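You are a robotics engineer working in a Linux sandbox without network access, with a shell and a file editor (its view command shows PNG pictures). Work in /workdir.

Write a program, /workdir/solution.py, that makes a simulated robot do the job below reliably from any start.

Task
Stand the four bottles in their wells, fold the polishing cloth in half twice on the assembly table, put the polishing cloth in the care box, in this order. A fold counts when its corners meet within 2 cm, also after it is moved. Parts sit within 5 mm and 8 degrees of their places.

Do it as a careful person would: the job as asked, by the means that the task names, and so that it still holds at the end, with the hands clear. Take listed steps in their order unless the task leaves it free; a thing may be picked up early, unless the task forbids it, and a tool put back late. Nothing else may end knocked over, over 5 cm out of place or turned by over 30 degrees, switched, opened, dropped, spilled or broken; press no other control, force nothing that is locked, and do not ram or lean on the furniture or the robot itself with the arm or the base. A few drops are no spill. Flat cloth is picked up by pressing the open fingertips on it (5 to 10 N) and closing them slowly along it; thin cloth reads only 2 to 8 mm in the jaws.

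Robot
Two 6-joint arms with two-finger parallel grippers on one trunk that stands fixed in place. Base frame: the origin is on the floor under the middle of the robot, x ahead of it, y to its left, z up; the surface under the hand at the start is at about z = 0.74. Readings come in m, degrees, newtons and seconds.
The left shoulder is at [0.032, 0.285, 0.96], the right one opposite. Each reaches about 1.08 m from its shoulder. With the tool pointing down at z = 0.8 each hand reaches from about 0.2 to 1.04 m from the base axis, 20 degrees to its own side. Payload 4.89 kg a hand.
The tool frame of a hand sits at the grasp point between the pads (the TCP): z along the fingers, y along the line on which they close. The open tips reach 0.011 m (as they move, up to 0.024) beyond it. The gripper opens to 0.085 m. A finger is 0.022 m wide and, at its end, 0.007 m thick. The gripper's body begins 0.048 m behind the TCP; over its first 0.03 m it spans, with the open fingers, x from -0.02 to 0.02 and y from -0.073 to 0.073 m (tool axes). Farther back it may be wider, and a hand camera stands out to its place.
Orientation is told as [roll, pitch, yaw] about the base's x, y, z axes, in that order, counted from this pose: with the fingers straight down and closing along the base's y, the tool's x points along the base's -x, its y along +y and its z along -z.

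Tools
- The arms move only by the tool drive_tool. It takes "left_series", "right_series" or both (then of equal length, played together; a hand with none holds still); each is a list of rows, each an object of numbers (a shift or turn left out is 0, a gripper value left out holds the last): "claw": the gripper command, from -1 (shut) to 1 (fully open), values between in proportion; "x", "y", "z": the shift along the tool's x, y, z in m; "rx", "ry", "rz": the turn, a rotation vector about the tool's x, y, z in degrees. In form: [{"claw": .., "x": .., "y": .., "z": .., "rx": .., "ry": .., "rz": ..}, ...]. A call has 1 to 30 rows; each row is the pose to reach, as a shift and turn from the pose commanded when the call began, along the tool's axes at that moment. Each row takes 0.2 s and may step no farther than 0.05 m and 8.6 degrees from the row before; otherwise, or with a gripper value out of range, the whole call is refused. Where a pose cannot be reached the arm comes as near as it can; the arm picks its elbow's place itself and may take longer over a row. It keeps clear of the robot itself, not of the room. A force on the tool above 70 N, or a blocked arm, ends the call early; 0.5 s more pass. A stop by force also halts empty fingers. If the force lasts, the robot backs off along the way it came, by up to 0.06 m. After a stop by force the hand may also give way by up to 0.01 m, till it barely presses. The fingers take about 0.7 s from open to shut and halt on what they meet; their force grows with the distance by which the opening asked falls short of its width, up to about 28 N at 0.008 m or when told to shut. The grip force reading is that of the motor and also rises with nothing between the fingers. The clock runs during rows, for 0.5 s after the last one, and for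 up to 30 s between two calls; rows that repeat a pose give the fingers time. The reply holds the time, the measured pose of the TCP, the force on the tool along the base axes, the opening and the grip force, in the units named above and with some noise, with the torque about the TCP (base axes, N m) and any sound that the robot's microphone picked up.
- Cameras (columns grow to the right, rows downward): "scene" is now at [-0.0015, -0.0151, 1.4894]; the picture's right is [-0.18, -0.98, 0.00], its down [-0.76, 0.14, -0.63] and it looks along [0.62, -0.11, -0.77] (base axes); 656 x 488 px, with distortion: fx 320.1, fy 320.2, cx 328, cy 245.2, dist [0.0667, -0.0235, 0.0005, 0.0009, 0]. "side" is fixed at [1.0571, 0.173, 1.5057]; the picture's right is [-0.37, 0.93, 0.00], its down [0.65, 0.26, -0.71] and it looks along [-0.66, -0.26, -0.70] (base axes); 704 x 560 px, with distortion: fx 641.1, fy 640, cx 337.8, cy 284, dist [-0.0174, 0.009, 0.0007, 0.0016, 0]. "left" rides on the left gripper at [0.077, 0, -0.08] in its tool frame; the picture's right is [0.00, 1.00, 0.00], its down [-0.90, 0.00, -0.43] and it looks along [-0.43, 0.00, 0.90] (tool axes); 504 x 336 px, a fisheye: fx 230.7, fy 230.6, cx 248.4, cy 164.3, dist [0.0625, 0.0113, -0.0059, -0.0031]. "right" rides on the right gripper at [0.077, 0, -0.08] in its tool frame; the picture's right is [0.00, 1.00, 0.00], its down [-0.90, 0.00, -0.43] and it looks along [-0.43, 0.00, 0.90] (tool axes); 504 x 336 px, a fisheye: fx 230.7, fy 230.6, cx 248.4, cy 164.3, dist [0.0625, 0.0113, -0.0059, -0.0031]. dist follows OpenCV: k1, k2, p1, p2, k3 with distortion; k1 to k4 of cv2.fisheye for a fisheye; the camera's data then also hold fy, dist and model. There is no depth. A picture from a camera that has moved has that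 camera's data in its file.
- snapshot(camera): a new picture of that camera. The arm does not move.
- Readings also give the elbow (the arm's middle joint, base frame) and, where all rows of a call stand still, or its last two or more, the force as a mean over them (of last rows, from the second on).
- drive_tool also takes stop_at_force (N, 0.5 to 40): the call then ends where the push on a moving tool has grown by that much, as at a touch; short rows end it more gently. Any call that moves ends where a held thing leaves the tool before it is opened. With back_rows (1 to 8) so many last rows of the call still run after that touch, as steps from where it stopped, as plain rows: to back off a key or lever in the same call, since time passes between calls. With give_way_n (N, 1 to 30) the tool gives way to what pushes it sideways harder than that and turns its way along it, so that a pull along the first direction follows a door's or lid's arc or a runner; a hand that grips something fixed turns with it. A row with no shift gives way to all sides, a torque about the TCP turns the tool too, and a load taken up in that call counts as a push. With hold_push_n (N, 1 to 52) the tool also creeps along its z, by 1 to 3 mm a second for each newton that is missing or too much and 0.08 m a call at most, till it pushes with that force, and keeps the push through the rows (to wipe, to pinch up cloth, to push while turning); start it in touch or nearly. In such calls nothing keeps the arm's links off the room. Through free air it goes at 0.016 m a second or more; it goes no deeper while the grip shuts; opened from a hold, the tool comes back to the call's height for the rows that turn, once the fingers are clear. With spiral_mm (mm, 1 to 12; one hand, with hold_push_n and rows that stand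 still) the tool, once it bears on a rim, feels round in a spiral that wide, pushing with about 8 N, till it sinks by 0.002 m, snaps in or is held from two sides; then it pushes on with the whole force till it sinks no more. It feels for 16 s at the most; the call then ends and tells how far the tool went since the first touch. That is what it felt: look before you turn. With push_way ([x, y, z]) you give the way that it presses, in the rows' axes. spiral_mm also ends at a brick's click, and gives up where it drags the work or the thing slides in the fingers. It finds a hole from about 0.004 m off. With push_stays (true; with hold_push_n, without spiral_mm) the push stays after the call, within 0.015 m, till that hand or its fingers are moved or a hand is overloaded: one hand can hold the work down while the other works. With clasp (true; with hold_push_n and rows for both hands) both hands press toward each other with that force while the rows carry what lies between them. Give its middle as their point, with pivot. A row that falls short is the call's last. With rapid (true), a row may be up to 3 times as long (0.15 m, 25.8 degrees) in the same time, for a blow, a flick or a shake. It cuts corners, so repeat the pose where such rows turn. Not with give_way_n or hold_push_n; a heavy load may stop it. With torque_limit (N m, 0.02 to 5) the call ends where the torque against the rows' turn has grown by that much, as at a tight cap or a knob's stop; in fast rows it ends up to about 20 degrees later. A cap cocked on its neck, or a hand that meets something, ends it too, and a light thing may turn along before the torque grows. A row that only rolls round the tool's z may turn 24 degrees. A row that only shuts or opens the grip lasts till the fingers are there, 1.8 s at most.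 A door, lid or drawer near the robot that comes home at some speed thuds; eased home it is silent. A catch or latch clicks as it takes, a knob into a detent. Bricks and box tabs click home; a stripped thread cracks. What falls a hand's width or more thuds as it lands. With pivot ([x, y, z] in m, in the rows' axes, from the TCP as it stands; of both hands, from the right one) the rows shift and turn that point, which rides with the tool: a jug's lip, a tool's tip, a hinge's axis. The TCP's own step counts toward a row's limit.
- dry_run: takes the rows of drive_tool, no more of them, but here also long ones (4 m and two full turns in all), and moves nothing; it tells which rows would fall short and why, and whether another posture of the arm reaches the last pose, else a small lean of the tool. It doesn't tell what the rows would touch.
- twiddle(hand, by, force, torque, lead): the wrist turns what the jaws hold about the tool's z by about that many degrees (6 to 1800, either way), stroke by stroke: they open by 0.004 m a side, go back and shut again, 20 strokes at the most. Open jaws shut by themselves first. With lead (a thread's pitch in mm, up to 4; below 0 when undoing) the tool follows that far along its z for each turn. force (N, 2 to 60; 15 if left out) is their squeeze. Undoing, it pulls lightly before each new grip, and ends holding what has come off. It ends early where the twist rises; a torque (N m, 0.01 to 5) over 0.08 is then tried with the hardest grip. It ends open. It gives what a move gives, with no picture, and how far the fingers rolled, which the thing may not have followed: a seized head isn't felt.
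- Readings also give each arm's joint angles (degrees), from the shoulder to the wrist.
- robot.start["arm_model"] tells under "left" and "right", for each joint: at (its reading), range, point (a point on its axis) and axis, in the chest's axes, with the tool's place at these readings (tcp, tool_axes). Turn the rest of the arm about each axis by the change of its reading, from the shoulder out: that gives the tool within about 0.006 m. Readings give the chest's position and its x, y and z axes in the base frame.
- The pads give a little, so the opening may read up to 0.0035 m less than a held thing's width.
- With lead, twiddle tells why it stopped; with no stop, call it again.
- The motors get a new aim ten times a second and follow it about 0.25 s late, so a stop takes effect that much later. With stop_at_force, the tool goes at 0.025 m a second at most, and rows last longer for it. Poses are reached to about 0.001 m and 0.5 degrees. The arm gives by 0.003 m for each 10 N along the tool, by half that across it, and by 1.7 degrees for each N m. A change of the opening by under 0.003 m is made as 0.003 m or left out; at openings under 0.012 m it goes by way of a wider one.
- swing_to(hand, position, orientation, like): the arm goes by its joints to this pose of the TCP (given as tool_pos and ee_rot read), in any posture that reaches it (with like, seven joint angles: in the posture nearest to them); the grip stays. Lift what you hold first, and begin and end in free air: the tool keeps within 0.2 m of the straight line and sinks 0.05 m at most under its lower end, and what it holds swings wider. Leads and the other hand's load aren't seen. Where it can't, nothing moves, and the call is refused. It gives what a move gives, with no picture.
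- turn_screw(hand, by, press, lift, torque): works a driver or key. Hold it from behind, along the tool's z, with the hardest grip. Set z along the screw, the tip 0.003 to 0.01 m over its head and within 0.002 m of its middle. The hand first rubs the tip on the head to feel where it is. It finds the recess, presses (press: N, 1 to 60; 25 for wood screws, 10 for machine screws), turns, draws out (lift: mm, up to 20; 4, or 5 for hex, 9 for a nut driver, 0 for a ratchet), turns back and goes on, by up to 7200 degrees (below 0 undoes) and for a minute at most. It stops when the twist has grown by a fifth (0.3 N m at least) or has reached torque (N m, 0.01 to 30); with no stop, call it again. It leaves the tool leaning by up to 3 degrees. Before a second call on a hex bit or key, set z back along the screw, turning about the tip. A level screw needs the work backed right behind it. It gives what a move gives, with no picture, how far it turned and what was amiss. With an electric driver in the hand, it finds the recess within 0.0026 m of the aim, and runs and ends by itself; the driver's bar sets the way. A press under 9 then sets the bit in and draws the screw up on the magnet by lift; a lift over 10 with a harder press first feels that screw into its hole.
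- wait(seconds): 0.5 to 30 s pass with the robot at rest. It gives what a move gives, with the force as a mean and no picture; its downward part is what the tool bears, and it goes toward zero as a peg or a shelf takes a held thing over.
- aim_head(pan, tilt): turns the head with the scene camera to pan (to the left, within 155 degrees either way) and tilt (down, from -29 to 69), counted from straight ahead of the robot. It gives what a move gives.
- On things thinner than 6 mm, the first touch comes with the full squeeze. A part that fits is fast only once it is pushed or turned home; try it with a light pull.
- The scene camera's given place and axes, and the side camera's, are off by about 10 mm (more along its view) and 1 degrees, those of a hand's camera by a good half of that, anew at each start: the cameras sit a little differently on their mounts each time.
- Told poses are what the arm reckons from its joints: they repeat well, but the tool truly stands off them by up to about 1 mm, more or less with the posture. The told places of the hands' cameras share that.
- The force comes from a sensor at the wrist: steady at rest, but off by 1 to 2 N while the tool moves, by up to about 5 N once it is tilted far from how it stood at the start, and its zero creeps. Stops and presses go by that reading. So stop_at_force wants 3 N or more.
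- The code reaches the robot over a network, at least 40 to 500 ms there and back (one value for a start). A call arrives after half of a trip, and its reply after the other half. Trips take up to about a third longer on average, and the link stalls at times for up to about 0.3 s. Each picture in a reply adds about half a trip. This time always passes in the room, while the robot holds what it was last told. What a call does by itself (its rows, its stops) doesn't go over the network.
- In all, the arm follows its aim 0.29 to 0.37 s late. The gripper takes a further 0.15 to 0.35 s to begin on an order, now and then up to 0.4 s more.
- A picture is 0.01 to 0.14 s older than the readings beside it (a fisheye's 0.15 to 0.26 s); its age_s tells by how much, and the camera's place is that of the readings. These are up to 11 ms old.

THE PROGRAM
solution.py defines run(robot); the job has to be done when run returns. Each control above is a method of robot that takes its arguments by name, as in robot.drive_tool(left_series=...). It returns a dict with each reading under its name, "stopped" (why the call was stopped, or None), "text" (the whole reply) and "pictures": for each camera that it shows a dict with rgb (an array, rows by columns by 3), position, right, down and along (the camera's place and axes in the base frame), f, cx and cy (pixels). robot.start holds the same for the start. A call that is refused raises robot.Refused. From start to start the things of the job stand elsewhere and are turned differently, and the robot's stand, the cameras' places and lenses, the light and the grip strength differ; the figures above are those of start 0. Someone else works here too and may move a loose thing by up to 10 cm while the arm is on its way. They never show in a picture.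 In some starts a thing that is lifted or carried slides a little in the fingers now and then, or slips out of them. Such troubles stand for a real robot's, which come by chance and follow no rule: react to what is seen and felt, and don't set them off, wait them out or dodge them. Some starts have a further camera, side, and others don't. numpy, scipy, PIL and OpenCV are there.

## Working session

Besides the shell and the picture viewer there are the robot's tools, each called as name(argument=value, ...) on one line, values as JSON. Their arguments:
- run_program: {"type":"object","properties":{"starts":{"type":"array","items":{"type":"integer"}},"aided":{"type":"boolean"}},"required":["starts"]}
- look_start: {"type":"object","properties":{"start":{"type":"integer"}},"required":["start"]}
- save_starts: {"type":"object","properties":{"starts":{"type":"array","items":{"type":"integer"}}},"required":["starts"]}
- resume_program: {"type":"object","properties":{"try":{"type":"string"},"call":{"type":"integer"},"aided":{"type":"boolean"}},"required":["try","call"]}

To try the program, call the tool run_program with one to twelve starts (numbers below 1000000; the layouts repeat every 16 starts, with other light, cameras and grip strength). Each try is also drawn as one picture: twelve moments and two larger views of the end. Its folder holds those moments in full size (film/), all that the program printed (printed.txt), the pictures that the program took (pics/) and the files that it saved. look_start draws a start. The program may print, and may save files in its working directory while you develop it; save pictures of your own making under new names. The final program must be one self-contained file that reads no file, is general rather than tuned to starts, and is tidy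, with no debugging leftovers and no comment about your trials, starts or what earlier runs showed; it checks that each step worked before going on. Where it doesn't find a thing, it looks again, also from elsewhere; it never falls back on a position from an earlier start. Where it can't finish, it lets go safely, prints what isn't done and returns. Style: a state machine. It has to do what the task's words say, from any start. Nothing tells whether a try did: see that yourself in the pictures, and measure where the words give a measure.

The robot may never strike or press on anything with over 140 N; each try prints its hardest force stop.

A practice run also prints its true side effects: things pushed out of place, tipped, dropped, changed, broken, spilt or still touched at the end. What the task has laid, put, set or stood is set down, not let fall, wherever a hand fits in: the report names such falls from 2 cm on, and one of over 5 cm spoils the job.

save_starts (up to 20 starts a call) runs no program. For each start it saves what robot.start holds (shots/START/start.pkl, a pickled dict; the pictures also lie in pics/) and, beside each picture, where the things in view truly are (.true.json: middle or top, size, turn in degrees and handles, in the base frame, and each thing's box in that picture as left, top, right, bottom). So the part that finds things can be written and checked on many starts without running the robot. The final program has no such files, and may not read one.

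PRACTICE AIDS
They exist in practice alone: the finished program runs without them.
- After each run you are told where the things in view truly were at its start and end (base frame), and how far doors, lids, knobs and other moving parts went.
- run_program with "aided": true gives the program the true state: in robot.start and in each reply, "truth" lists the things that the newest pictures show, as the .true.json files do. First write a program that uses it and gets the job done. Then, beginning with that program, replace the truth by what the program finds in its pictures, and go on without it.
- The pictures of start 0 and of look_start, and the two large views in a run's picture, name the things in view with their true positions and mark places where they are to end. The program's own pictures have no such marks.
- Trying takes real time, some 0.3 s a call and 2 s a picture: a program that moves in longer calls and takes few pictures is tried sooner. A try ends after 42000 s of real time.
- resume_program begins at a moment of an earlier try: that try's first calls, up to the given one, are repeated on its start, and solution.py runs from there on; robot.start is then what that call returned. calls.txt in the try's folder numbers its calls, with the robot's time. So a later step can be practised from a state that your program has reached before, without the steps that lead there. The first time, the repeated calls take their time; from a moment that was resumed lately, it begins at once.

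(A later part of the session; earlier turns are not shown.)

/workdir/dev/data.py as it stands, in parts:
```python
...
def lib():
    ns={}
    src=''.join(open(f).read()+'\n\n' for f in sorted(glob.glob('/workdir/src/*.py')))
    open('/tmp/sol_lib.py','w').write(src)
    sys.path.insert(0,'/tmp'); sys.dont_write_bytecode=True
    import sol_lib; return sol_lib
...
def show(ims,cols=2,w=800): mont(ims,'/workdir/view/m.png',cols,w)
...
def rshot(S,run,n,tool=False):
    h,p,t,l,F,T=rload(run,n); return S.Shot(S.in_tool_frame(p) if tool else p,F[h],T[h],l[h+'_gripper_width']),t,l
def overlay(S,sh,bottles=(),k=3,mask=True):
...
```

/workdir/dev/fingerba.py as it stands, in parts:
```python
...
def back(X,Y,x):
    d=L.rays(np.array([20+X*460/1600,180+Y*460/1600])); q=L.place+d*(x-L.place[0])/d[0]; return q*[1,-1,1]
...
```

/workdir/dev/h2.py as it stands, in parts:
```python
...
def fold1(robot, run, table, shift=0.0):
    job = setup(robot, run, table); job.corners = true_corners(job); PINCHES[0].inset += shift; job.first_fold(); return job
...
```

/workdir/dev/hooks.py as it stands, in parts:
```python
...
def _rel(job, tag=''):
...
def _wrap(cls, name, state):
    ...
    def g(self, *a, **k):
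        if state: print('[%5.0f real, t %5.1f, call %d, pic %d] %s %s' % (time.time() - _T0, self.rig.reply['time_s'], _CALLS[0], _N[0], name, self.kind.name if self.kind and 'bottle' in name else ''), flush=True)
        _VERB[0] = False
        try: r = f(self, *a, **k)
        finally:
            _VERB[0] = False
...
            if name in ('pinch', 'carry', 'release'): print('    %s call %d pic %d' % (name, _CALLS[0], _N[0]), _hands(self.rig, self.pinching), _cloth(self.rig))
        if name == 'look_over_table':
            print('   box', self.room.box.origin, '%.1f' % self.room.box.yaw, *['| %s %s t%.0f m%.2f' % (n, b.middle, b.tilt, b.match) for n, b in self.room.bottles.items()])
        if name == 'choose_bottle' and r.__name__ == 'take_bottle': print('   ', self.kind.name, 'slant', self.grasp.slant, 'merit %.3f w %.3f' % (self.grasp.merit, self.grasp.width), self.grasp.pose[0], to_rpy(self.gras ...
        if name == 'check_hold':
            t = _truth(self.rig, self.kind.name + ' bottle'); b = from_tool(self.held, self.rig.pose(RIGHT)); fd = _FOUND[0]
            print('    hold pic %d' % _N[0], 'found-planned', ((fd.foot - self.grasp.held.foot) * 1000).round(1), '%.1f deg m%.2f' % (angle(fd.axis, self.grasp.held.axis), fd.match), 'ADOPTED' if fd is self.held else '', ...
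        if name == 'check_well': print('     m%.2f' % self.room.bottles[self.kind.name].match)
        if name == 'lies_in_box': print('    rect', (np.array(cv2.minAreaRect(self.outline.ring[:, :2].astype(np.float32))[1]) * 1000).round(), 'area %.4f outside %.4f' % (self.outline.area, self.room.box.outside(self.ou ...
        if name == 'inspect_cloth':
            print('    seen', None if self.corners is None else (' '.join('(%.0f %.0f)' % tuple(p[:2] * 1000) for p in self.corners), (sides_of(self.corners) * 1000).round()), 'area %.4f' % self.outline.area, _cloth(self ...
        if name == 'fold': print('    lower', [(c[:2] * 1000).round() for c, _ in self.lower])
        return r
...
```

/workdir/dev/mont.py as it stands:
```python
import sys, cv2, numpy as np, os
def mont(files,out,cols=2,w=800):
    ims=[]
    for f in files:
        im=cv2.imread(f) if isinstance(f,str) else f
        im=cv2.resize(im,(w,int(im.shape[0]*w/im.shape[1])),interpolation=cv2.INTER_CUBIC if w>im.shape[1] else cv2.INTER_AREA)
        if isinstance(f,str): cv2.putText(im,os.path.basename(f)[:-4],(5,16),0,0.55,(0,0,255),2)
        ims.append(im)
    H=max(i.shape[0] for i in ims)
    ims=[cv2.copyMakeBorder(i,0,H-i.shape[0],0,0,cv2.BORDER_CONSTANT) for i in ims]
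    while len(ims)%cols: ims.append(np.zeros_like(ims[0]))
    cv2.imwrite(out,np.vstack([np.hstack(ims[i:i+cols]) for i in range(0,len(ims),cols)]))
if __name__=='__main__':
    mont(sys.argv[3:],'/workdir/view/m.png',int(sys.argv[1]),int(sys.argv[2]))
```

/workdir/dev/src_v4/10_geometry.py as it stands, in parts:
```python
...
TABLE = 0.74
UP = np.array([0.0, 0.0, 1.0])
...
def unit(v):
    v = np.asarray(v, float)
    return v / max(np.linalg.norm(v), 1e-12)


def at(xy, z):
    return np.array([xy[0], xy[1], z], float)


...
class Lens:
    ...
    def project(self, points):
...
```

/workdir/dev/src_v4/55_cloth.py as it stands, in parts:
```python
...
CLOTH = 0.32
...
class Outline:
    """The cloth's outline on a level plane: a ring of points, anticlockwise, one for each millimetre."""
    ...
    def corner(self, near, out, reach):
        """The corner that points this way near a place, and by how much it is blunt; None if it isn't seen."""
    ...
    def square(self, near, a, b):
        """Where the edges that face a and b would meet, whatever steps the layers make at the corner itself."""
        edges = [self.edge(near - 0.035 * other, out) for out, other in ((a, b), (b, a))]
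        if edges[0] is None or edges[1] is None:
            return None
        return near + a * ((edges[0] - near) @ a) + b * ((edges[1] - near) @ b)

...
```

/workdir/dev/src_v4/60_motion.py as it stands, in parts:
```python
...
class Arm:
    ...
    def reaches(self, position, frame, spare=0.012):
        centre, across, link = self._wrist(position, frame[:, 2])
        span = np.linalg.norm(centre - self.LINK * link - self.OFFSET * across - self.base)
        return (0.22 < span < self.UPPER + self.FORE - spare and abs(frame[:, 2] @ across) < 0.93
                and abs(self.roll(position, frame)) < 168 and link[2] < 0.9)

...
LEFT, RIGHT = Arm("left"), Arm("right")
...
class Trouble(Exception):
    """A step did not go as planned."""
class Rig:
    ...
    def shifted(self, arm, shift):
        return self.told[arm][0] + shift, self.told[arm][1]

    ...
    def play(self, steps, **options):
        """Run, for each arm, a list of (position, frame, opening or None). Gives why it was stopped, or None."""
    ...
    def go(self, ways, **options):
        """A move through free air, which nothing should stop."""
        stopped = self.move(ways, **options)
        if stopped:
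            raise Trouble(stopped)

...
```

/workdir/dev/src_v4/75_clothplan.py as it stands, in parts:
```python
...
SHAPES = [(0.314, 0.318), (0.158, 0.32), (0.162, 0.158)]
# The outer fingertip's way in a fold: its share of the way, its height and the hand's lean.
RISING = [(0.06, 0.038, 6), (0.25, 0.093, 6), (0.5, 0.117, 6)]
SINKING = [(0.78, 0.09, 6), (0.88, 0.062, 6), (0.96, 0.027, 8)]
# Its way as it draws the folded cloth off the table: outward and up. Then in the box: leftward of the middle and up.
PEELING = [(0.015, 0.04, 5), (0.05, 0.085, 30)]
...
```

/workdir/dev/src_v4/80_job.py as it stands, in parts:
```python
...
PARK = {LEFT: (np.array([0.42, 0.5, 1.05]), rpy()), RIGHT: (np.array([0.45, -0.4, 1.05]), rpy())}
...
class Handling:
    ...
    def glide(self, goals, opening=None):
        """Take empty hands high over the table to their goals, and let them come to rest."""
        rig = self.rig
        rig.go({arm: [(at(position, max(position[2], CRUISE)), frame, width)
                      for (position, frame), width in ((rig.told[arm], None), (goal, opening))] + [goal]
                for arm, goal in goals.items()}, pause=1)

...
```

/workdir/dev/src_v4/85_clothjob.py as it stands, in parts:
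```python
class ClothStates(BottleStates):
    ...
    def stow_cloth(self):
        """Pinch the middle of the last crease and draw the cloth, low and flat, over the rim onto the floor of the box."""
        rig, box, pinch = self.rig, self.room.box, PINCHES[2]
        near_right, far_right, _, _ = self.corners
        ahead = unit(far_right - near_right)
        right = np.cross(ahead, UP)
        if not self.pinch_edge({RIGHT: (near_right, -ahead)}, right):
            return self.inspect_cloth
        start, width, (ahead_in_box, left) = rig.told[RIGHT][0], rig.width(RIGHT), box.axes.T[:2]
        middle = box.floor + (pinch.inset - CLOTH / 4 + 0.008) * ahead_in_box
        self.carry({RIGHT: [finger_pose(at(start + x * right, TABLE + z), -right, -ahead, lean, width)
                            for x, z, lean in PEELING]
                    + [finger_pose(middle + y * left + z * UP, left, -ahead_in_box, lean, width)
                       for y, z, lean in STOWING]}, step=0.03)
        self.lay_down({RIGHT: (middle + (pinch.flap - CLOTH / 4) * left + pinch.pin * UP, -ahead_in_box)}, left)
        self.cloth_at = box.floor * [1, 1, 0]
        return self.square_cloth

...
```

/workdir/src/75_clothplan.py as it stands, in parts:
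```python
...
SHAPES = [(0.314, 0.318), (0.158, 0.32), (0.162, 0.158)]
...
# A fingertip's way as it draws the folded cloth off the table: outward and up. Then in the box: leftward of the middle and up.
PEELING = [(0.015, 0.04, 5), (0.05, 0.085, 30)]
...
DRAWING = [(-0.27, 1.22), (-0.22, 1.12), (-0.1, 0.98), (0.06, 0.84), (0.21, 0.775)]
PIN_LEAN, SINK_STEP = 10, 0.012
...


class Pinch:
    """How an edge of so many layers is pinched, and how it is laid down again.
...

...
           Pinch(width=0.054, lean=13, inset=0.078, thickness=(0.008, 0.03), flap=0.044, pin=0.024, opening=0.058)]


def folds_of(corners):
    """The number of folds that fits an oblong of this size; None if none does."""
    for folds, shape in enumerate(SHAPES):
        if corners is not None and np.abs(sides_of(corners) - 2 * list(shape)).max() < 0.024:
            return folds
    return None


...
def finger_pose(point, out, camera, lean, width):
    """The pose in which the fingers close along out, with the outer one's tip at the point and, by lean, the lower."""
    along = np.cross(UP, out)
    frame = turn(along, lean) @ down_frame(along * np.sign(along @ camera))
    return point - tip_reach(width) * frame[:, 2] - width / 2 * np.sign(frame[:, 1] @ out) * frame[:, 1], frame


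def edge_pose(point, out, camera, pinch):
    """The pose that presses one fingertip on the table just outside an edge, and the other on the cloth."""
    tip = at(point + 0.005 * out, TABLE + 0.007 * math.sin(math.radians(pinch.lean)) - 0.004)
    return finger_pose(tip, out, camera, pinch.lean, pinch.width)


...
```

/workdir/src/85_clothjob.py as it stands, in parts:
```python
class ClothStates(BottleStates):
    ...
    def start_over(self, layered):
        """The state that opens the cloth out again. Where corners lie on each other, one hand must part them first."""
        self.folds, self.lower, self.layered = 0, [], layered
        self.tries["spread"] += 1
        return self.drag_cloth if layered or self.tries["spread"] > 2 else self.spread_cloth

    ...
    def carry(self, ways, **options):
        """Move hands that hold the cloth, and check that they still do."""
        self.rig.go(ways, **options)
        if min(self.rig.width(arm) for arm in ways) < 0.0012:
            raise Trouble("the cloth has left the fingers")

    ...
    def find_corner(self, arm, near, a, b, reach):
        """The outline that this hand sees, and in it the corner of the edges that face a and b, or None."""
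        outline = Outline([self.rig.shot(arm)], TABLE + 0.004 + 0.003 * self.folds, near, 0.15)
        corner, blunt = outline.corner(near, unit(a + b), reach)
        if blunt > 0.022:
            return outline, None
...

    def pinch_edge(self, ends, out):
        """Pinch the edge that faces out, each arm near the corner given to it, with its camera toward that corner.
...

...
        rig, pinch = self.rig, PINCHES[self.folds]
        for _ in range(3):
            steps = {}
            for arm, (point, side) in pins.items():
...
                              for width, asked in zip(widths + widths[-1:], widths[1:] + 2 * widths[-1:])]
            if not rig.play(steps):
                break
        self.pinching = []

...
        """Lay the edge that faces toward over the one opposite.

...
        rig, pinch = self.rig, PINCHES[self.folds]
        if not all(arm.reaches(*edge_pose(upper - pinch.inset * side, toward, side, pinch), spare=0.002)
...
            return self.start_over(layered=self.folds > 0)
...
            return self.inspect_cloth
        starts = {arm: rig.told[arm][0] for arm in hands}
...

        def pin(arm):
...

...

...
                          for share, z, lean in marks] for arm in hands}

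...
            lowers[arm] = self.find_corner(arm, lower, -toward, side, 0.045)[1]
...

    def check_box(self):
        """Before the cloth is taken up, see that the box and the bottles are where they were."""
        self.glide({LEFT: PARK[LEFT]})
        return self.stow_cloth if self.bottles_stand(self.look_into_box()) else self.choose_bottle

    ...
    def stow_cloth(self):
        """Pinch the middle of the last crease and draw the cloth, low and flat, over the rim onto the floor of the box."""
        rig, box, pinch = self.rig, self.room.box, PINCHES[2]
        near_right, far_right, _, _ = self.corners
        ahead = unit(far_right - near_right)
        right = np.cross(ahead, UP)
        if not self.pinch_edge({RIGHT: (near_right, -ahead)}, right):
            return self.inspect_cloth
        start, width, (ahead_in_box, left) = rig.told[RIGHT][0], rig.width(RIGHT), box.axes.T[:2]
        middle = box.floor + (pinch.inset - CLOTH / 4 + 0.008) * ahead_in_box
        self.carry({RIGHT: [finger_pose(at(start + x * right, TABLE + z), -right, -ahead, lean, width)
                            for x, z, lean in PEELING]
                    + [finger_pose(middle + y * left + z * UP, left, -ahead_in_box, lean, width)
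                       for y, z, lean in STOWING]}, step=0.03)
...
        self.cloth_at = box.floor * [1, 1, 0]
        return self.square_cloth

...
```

resume_program(try="054_start37", call=103, aided=true)

```text
start 37: the program ran to its end; ended at 206 s after 17 calls; force stops 0; side effects: none; picture: runs/061_start37/film.png
truly, at the start (base frame, m): sealer bottle middle [0.434, -0.258, 0.806], turned 2.0 degrees; cleaner bottle middle [0.578, -0.313, 0.814], turned 144.0 degrees; polish bottle middle [0.372, -0.281, 0.799], turned -151.0 degrees; filler bottle middle [0.444, -0.324, 0.793], turned 63.0 degrees; polishing cloth middle [0.466, -0.031, 0.765], its own corners [[0.543, 0.027, 0.744], [0.476, -0.054, 0.742], [0.394, 0.066, 0.744], [0.55, -0.104, 0.751]], 20% lying open; assembly table top [0.66, -0.29, 0.74], turned -90.0 degrees; care box top [0.434, -0.485, 0.756], turned -90.0 degrees; care box middle [0.47, -0.485, 0.774], turned -90.0 degrees; care kit board middle [0.47, -0.43, 0.746], turned -90.0 degrees
truly, at the end (base frame, m): sealer bottle middle [0.586, -0.403, 0.81], turned 32.0 degrees; cleaner bottle middle [0.586, -0.462, 0.818], turned 163.0 degrees; polish bottle middle [0.587, -0.521, 0.803], turned -151.0 degrees; filler bottle middle [0.587, -0.571, 0.797], turned 93.0 degrees; polishing cloth middle [0.454, -0.055, 0.746], its own corners [[0.374, -0.223, 0.743], [0.372, 0.097, 0.743], [0.375, 0.099, 0.749], [0.385, -0.213, 0.752]], 52% lying open; assembly table top [0.66, -0.29, 0.74], turned -90.0 degrees; care box top [0.434, -0.485, 0.756], turned -90.0 degrees; care kit board middle [0.47, -0.43, 0.746], turned -90.0 degrees; care box middle [0.47, -0.485, 0.774], turned -90.0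 degrees; tile kit board middle [0.48, -0.19, 0.429], turned -90.0 degrees
QUEUE k2c.q 21:19:30
      play {} l(660 63 35)F(0.1 -0.4 0.1)w47.2 r(662 -163 36)F(-0.4 -0.4 -0.2)w46.7 
      play {} l(661 64 23)F(0.4 0.4 8.8)w48.0 r(663 -163 23)F(-0.8 -0.8 7.1)w47.7 
      play {} l(660 62 26)F(-1.9 0.0 12.2)w6.1 r(663 -163 26)F(-1.7 -1.0 11.1)w4.5 
    pinch call 7 pic 2 l(660 62 26)F(-1.9 0.0 12.2)w6.1 r(663 -163 26)F(-1.7 -1.0 11.1)w4.5 CLOTH (377 -223 3) (375 96 3) (670 100 18) (679 -199 10) open 0.94 top 0.764
    carry call 8 pic 2 l(525 64 140)F(0.4 -0.3 0.2)w4.5 r(527 -167 141)F(0.1 1.3 -0.4)w4.0 CLOTH (377 -223 3) (375 96 3) (537 105 134) (543 -205 134) open 0.57 top 0.876
   lowers [array([377.,  97.]), array([ 379., -222.])]
    carry call 11 pic 4 l(400 61 32)F(0.3 -1.4 1.0)w4.0 r(404 -173 32)F(0.0 3.5 -0.3)w4.0 CLOTH (377 -223 3) (376 96 3) (409 98 37) (422 -209 36) open 0.52 top 0.777
  down   pic 6 l(400 61 32)F(0.3 -1.4 1.0)w4.0 r(404 -173 32)F(0.0 3.5 -0.3)w4.0 (377 -223 3) (376 96 3) (408 98 37) (422 -209 36)
  open   pic 6 l(418 61 47)F(0.5 0.8 0.7)w50.4 r(423 -172 46)F(-0.8 0.8 -1.2)w50.4 (374 -223 3) (372 97 3) (386 98 38) (397 -210 39)
  away   pic 8 l(349 62 97)F(0.4 1.1 0.0)w50.4 r(352 -172 96)F(0.0 1.0 -1.2)w50.4 (374 -223 3) (372 97 3) (375 99 9) (385 -213 12)
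  == fold1 c2-c1 [3. 2. 6.] c3-c0 [11. 10.  9.] max 15 CLOTH (374 -223 3) (372 97 3) (375 99 9) (385 -213 12) open 0.52 top 0.758
END 21:24:23
```

```bash
cd /workdir; cp -r src dev/src_v4; python3 - <<'E'
import re
p='src/75_clothplan.py'; s=open(p).read()
a=s.index("# The outer fingertip's way in a fold"); b=s.index("# Its way as it draws the folded cloth")
s=s[:a]+'''# The leading fingertip's way in a fold: its share of the way, its height, and how far the fingers point back.
RISING = [(0.06, 0.038, 0), (0.25, 0.093, 10), (0.5, 0.117, 20)]
SINKING = [(0.75, 0.082, 32), (0.86, 0.052, 39), (0.95, 0.02, 42), (1.0, 0.0, 42)]
# Its way out from under the flap: onward, up, and how far the fingers point back.
LEAVING = [(0.055, 0.006, 34), (0.065, 0.06, 20)]
'''+s[b:].replace("# Its way as it draws the folded cloth","# A fingertip's way as it draws the folded cloth")
a=s.index("PINCHES = ["); b=s.index("def folds_of")
s=s[:a]+'''PINCHES = [Pinch(width=0.046, lean=5, inset=0.047, thickness=(0.0015, 0.0095), flap=0.032, pin=0.014, opening=0.05),
           Pinch(width=0.048, lean=8, inset=0.06, thickness=(0.005, 0.017), flap=0.050, pin=0.024, opening=0.06),
           Pinch(width=0.054, lean=13, inset=0.078, thickness=(0.008, 0.03), flap=0.044, pin=0.024, opening=0.058)]


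'''+s[b:]
open(p,'w').write(s)
p='src/85_clothjob.py'; s=open(p).read()
a=s.index("    def lay_down("); b=s.index("    def check_box(")
s=s[:a]+'''    def lay_down(self, pins, out, lean):
        """Keep each outer fingertip on its pin's place while the other finger opens and lets the flap unfold."""
        rig, pinch = self.rig, PINCHES[self.folds]
        for _ in range(3):
            steps = {}
            for arm, (point, side) in pins.items():
                widths = [rig.width(arm), *np.linspace(max(0.013, rig.width(arm) + 0.004), pinch.opening, 7)]
                steps[arm] = [(*finger_pose(point, out, side, lean, width), asked)
                              for width, asked in zip(widths + widths[-1:], widths[1:] + 2 * widths[-1:])]
            if not rig.play(steps):
                break
        self.pinching = []

    def fold(self, hands, toward):
        """Lay the edge that faces toward over the one opposite.

        Each hand has the corner that it carries, the corner that this is to meet, the side that they are on, and an
        allowance on its aim."""
        rig, pinch = self.rig, PINCHES[self.folds]
        if not all(arm.reaches(*edge_pose(upper - pinch.inset * side, toward, side, pinch), spare=0.002)
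                   for arm, (upper, _, side, _) in hands.items()):
            return self.start_over(layered=self.folds > 0)
        if not self.pinch_edge({arm: (upper, side) for arm, (upper, _, side, _) in hands.items()}, toward):
            return self.inspect_cloth
        starts = {arm: rig.told[arm][0] for arm in hands}
        lowers = {arm: lower for arm, (_, lower, _, _) in hands.items()}

        def pin(arm):
            _, _, side, allowance = hands[arm]
            return at(lowers[arm] + pinch.flap * toward - pinch.inset * side + allowance, TABLE + pinch.pin)

        def pose(arm, point, lean):
            return finger_pose(point, -toward, hands[arm][2], lean, rig.width(arm))

        def arc(marks, level):
            return {arm: [pose(arm, at(starts[arm] + share * (pin(arm) - starts[arm]), level + z), lean)
                          for share, z, lean in marks] for arm in hands}

        self.carry(arc(RISING, TABLE), pause=1)
        for arm, (_, lower, side, _) in hands.items():
            lowers[arm] = self.find_corner(arm, lower, -toward, side, 0.045)[1]
            if lowers[arm] is None:
                raise Trouble("the lower corner of the cloth is not seen")
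        self.carry(arc(SINKING, TABLE + pinch.pin), step=SINK_STEP)
        self.lay_down({arm: (pin(arm), hands[arm][2]) for arm in hands}, -toward, SINKING[-1][2])
        rig.go({arm: [pose(arm, pin(arm) - x * toward + z * UP, lean) for x, z, lean in LEAVING] for arm in hands}, step=0.02)
        self.folds, self.tries["spread"] = self.folds + 1, 0
        self.lower = [(lower, toward) for lower in lowers.values()]
        self.cloth_at = self.cloth_at - CLOTH / 4 * toward
        return self.inspect_cloth

    def first_fold(self):
        """Both hands bring the far edge onto the near one.

        The upper layer is set a little to the left, as it will be the inner one of the second fold."""
        near_right, far_right, far_left, near_left = self.corners
        left = unit(far_left + near_left - far_right - near_right)
        ahead = np.cross(left, UP)
        return self.fold({LEFT: (far_left, near_left, left, ALLOW[0] * left + ALLOW[1] * ahead),
                          RIGHT: (far_right, near_right, -left, ALLOW[2] * left + ALLOW[3] * ahead)}, ahead)

    def second_fold(self):
        """The left hand brings the right edge onto the left one, so that the new crease faces the box."""
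        near_right, _, _, near_left = self.corners
        right = unit(near_right - near_left)
        near = np.cross(right, UP)
        self.glide({RIGHT: PARK[RIGHT]})
        return self.fold({LEFT: (near_right, near_left, near, ALLOW[4] * near)}, right)

'''+s[b:]
s=s.replace('''        self.lay_down({RIGHT: (middle + (pinch.flap - CLOTH / 4) * left + pinch.pin * UP, -ahead_in_box)}, left)
''','''        pin = middle + (pinch.flap - CLOTH / 4) * left + pinch.pin * UP
        self.carry({RIGHT: [finger_pose(pin, left, -ahead_in_box, PIN_LEAN, width)]}, step=SINK_STEP)
        self.lay_down({RIGHT: (pin, -ahead_in_box)}, left, PIN_LEAN)
        rig.go({RIGHT: [rig.shifted(RIGHT, 0.09 * UP)]})
''')
open(p,'w').write(s)
p='src/75_clothplan.py'; s=open(p).read()
s=s.replace("PIN_LEAN, SINK_STEP = 10, 0.012\n","PIN_LEAN, SINK_STEP = 10, 0.012\nALLOW = [0.013, 0.004, 0.009, -0.004, 0.0]\n")
open(p,'w').write(s)
p='dev/hooks.py'; s=open(p).read()
s=s.replace("            if name == 'lay_down': _rel(self)\n","            if name == 'lay_down' and self.folds == 2: _rel(self)\n            if name == 'fold': _rel(self, 'fold%d' % self.folds)\n").replace("_VERB[0] = name in ('pinch', 'lay_down')","_VERB[0] = False")
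open(p,'w').write(s)
E
cat >> dev/h2.py <<'E'
def steps(job, state, n):
    for _ in range(n): state = state()
    return state
def fold12(robot, run, table, shift=0.0):
    job = fold1(robot, run, table, shift); steps(job, job.inspect_cloth, 2); return job
E
cat > dev/queue/l1.q <<'E'
def PROG(robot): fold12(robot, '054_start37', (0.66, -0.29))
E
dev/build.sh dev/hooks.py dev/nobottles.py dev/h2.py
```

```text
2303 solution.py
```

resume_program(try="054_start37", call=103, aided=true)

```text
start 37: the program ran to its end; ended at 231 s after 27 calls; force stops 0; side effects: none; picture: runs/062_start37/film.png
truly, at the start (base frame, m): sealer bottle middle [0.434, -0.258, 0.806], turned 2.0 degrees; cleaner bottle middle [0.578, -0.313, 0.814], turned 144.0 degrees; polish bottle middle [0.372, -0.281, 0.799], turned -151.0 degrees; filler bottle middle [0.444, -0.324, 0.793], turned 63.0 degrees; polishing cloth middle [0.466, -0.031, 0.765], its own corners [[0.543, 0.027, 0.744], [0.476, -0.054, 0.742], [0.394, 0.066, 0.744], [0.55, -0.104, 0.751]], 20% lying open; assembly table top [0.66, -0.29, 0.74], turned -90.0 degrees; care box top [0.434, -0.485, 0.756], turned -90.0 degrees; care box middle [0.47, -0.485, 0.774], turned -90.0 degrees; care kit board middle [0.47, -0.43, 0.746], turned -90.0 degrees
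truly, at the end (base frame, m): sealer bottle middle [0.586, -0.403, 0.81], turned 32.0 degrees; cleaner bottle middle [0.586, -0.462, 0.818], turned 163.0 degrees; polish bottle middle [0.587, -0.521, 0.803], turned -151.0 degrees; filler bottle middle [0.587, -0.571, 0.797], turned 93.0 degrees; polishing cloth middle [0.451, 0.006, 0.753], its own corners [[0.377, 0.079, 0.763], [0.373, 0.081, 0.743], [0.378, 0.088, 0.749], [0.375, 0.079, 0.755]], 27% lying open; assembly table top [0.66, -0.29, 0.74], turned -90.0 degrees; care box top [0.434, -0.485, 0.756], turned -90.0 degrees; care box middle [0.47, -0.485, 0.774], turned -90.0 degrees; care kit board middle [0.47, -0.43, 0.746], turned -90.0 degrees
QUEUE l1.q 21:59:30
[    6 real, t 180.8, call 1, pic 0] first_fold 
    pinch call 7 pic 2 l(661 62 26)F(-2.4 0.5 14.1)w5.1 r(663 -162 26)F(-1.9 -0.9 11.2)w4.5 CLOTH (375 -222 3) (376 97 3) (672 100 17) (669 -200 10) open 0.95 top 0.765
    carry call 8 pic 2 l(523 65 140)F(0.2 -0.8 0.5)w4.5 r(521 -164 140)F(0.1 1.8 -0.4)w4.0 CLOTH (375 -222 3) (376 97 3) (535 105 134) (533 -201 125) open 0.58 top 0.877
    carry call 11 pic 4 l(397 64 34)F(0.1 -0.6 0.7)w4.0 r(392 -166 33)F(0.1 2.7 -0.4)w4.0 CLOTH (375 -222 3) (376 97 3) (410 102 36) (410 -202 25) open 0.51 top 0.776
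  == fold1 c2-c1 [5. 7. 7.] c3-c0 [ 0. 16. 14.] max 16 CLOTH (374 -221 3) (374 98 3) (379 105 10) (374 -205 17) open 0.51 top 0.760
    lower [array([376.,  98.]), array([ 377., -220.])]
[  328 real, t 204.4, call 13, pic 4] inspect_cloth 
    seen ('(377 -217) (533 -206) (538 108) (379 105)', array([156., 314., 158., 323.])) area 0.0504 CLOTH (374 -221 3) (374 98 3) (379 105 10) (374 -205 17) open 0.51 top 0.760
[  342 real, t 206.6, call 16, pic 6] second_fold 
    pinch call 22 pic 7 l(434 -198 28)F(-1.4 0.2 11.2)w7.2 CLOTH (393 -229 18) (373 81 3) (378 88 10) (381 -210 38) open 0.49 top 0.778
    carry call 23 pic 7 l(436 -66 141)F(0.1 -0.5 0.5)w6.7 CLOTH (384 -90 142) (373 81 3) (378 88 10) (385 -36 141) open 0.32 top 0.888
    carry call 25 pic 8 l(436 54 44)F(0.1 -0.2 1.0)w6.4 CLOTH (388 33 59) (373 81 3) (378 88 10) (379 76 32) open 0.27 top 0.799
  == fold2 c0-c1 [ 4. -2. 20.] c3-c1 [ 2. -2. 12.] c2-c1 [5. 7. 6.] max 9 CLOTH (377 79 23) (373 81 3) (378 88 9) (375 79 15) open 0.27 top 0.779
    lower [array([377.,  91.])]
END 22:09:22
```

```bash
cd /workdir; grep -n -A3 "stow_cloth" runs/054_start34/printed.txt | cut -c1-220 | head -14; cat > /tmp/st.py <<'E'
import sys; sys.path.insert(0,'/workdir/dev')
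from data import *
S=lib(); run='054_start34'; ims=[]
for n in (57,61,65):
    sh,t,l=rshot(S,run,n)
    import re
    near=np.array([0.505,0.122,0]) if len(sys.argv)<2 else np.array([float(sys.argv[1]),float(sys.argv[2]),0])
    O=S.Outline([sh],S.TABLE+0.01,near,0.15); a=np.array([0,-1.,0]); b=np.array([-1.,0,0])
    c,bl=O.corner(near,S.unit(a+b),0.018); print(n,l['right_tool_pos'],c,bl, None if c is None else O.square(c,a,b))
    im=overlay(S,sh,k=2)
    for u in sh.lens.project(O.ring+[0,0,S.TABLE+0.01])[::3]: cv2.circle(im,tuple(int(v) for v in u*2),1,(0,0,255),-1)
    ims.append(im)
show(ims,3,640)
E
python3 /tmp/st.py
```

```text
101:[ 1707 real, t 271.4, call 153, pic 56] stow_cloth 
102-[ 1719 real, t 275.7, call 155, pic 57] inspect_cloth 
103-    seen ('(495 138) (658 137) (658 295) (497 289)', array([164., 158., 161., 151.])) area 0.0260 CLOTH (513 278 23) (504 282 3) (497 287 8) (506 285 16) open 0.27 top 0.784
104-[ 1738 real, t 280.4, call 158, pic 59] check_box 
105:[ 1763 real, t 288.3, call 161, pic 60] stow_cloth 
106-[ 1776 real, t 292.5, call 163, pic 61] inspect_cloth 
107-    seen ('(494 140) (658 137) (657 295) (497 290)', array([164., 158., 159., 150.])) area 0.0259 CLOTH (513 278 23) (504 282 3) (497 287 8) (506 285 16) open 0.27 top 0.784
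108-[ 1794 real, t 297.2, call 166, pic 63] check_box 
109:[ 1817 real, t 305.0, call 169, pic 64] stow_cloth 
110-[ 1831 real, t 309.3, call 171, pic 65] inspect_cloth 
111-    seen ('(494 139) (658 136) (656 295) (497 290)', array([164., 159., 159., 151.])) area 0.0260 CLOTH (513 278 23) (504 282 3) (497 287 8) (506 285 16) open 0.27 top 0.784
112-[ 1848 real, t 313.9, call 174, pic 67] check_box 
113:[ 1869 real, t 321.7, call 177, pic 68] stow_cloth 
114-[ 1882 real, t 326.0, call 179, pic 69] inspect_cloth 
57 [0.5724, 0.1548, 0.8082] [0.4975 0.1376 0.    ] 0.0010301227723235793 [0.5    0.1279 0.    ]
61 [0.5725, 0.1546, 0.8083] [0.4974 0.1378 0.    ] 0.0012274905906775604 [0.5   0.128 0.   ]
65 [0.5718, 0.1554, 0.8084] [0.498  0.1369 0.    ] 0.0016889546644601717 [0.5    0.1275 0.    ]
```

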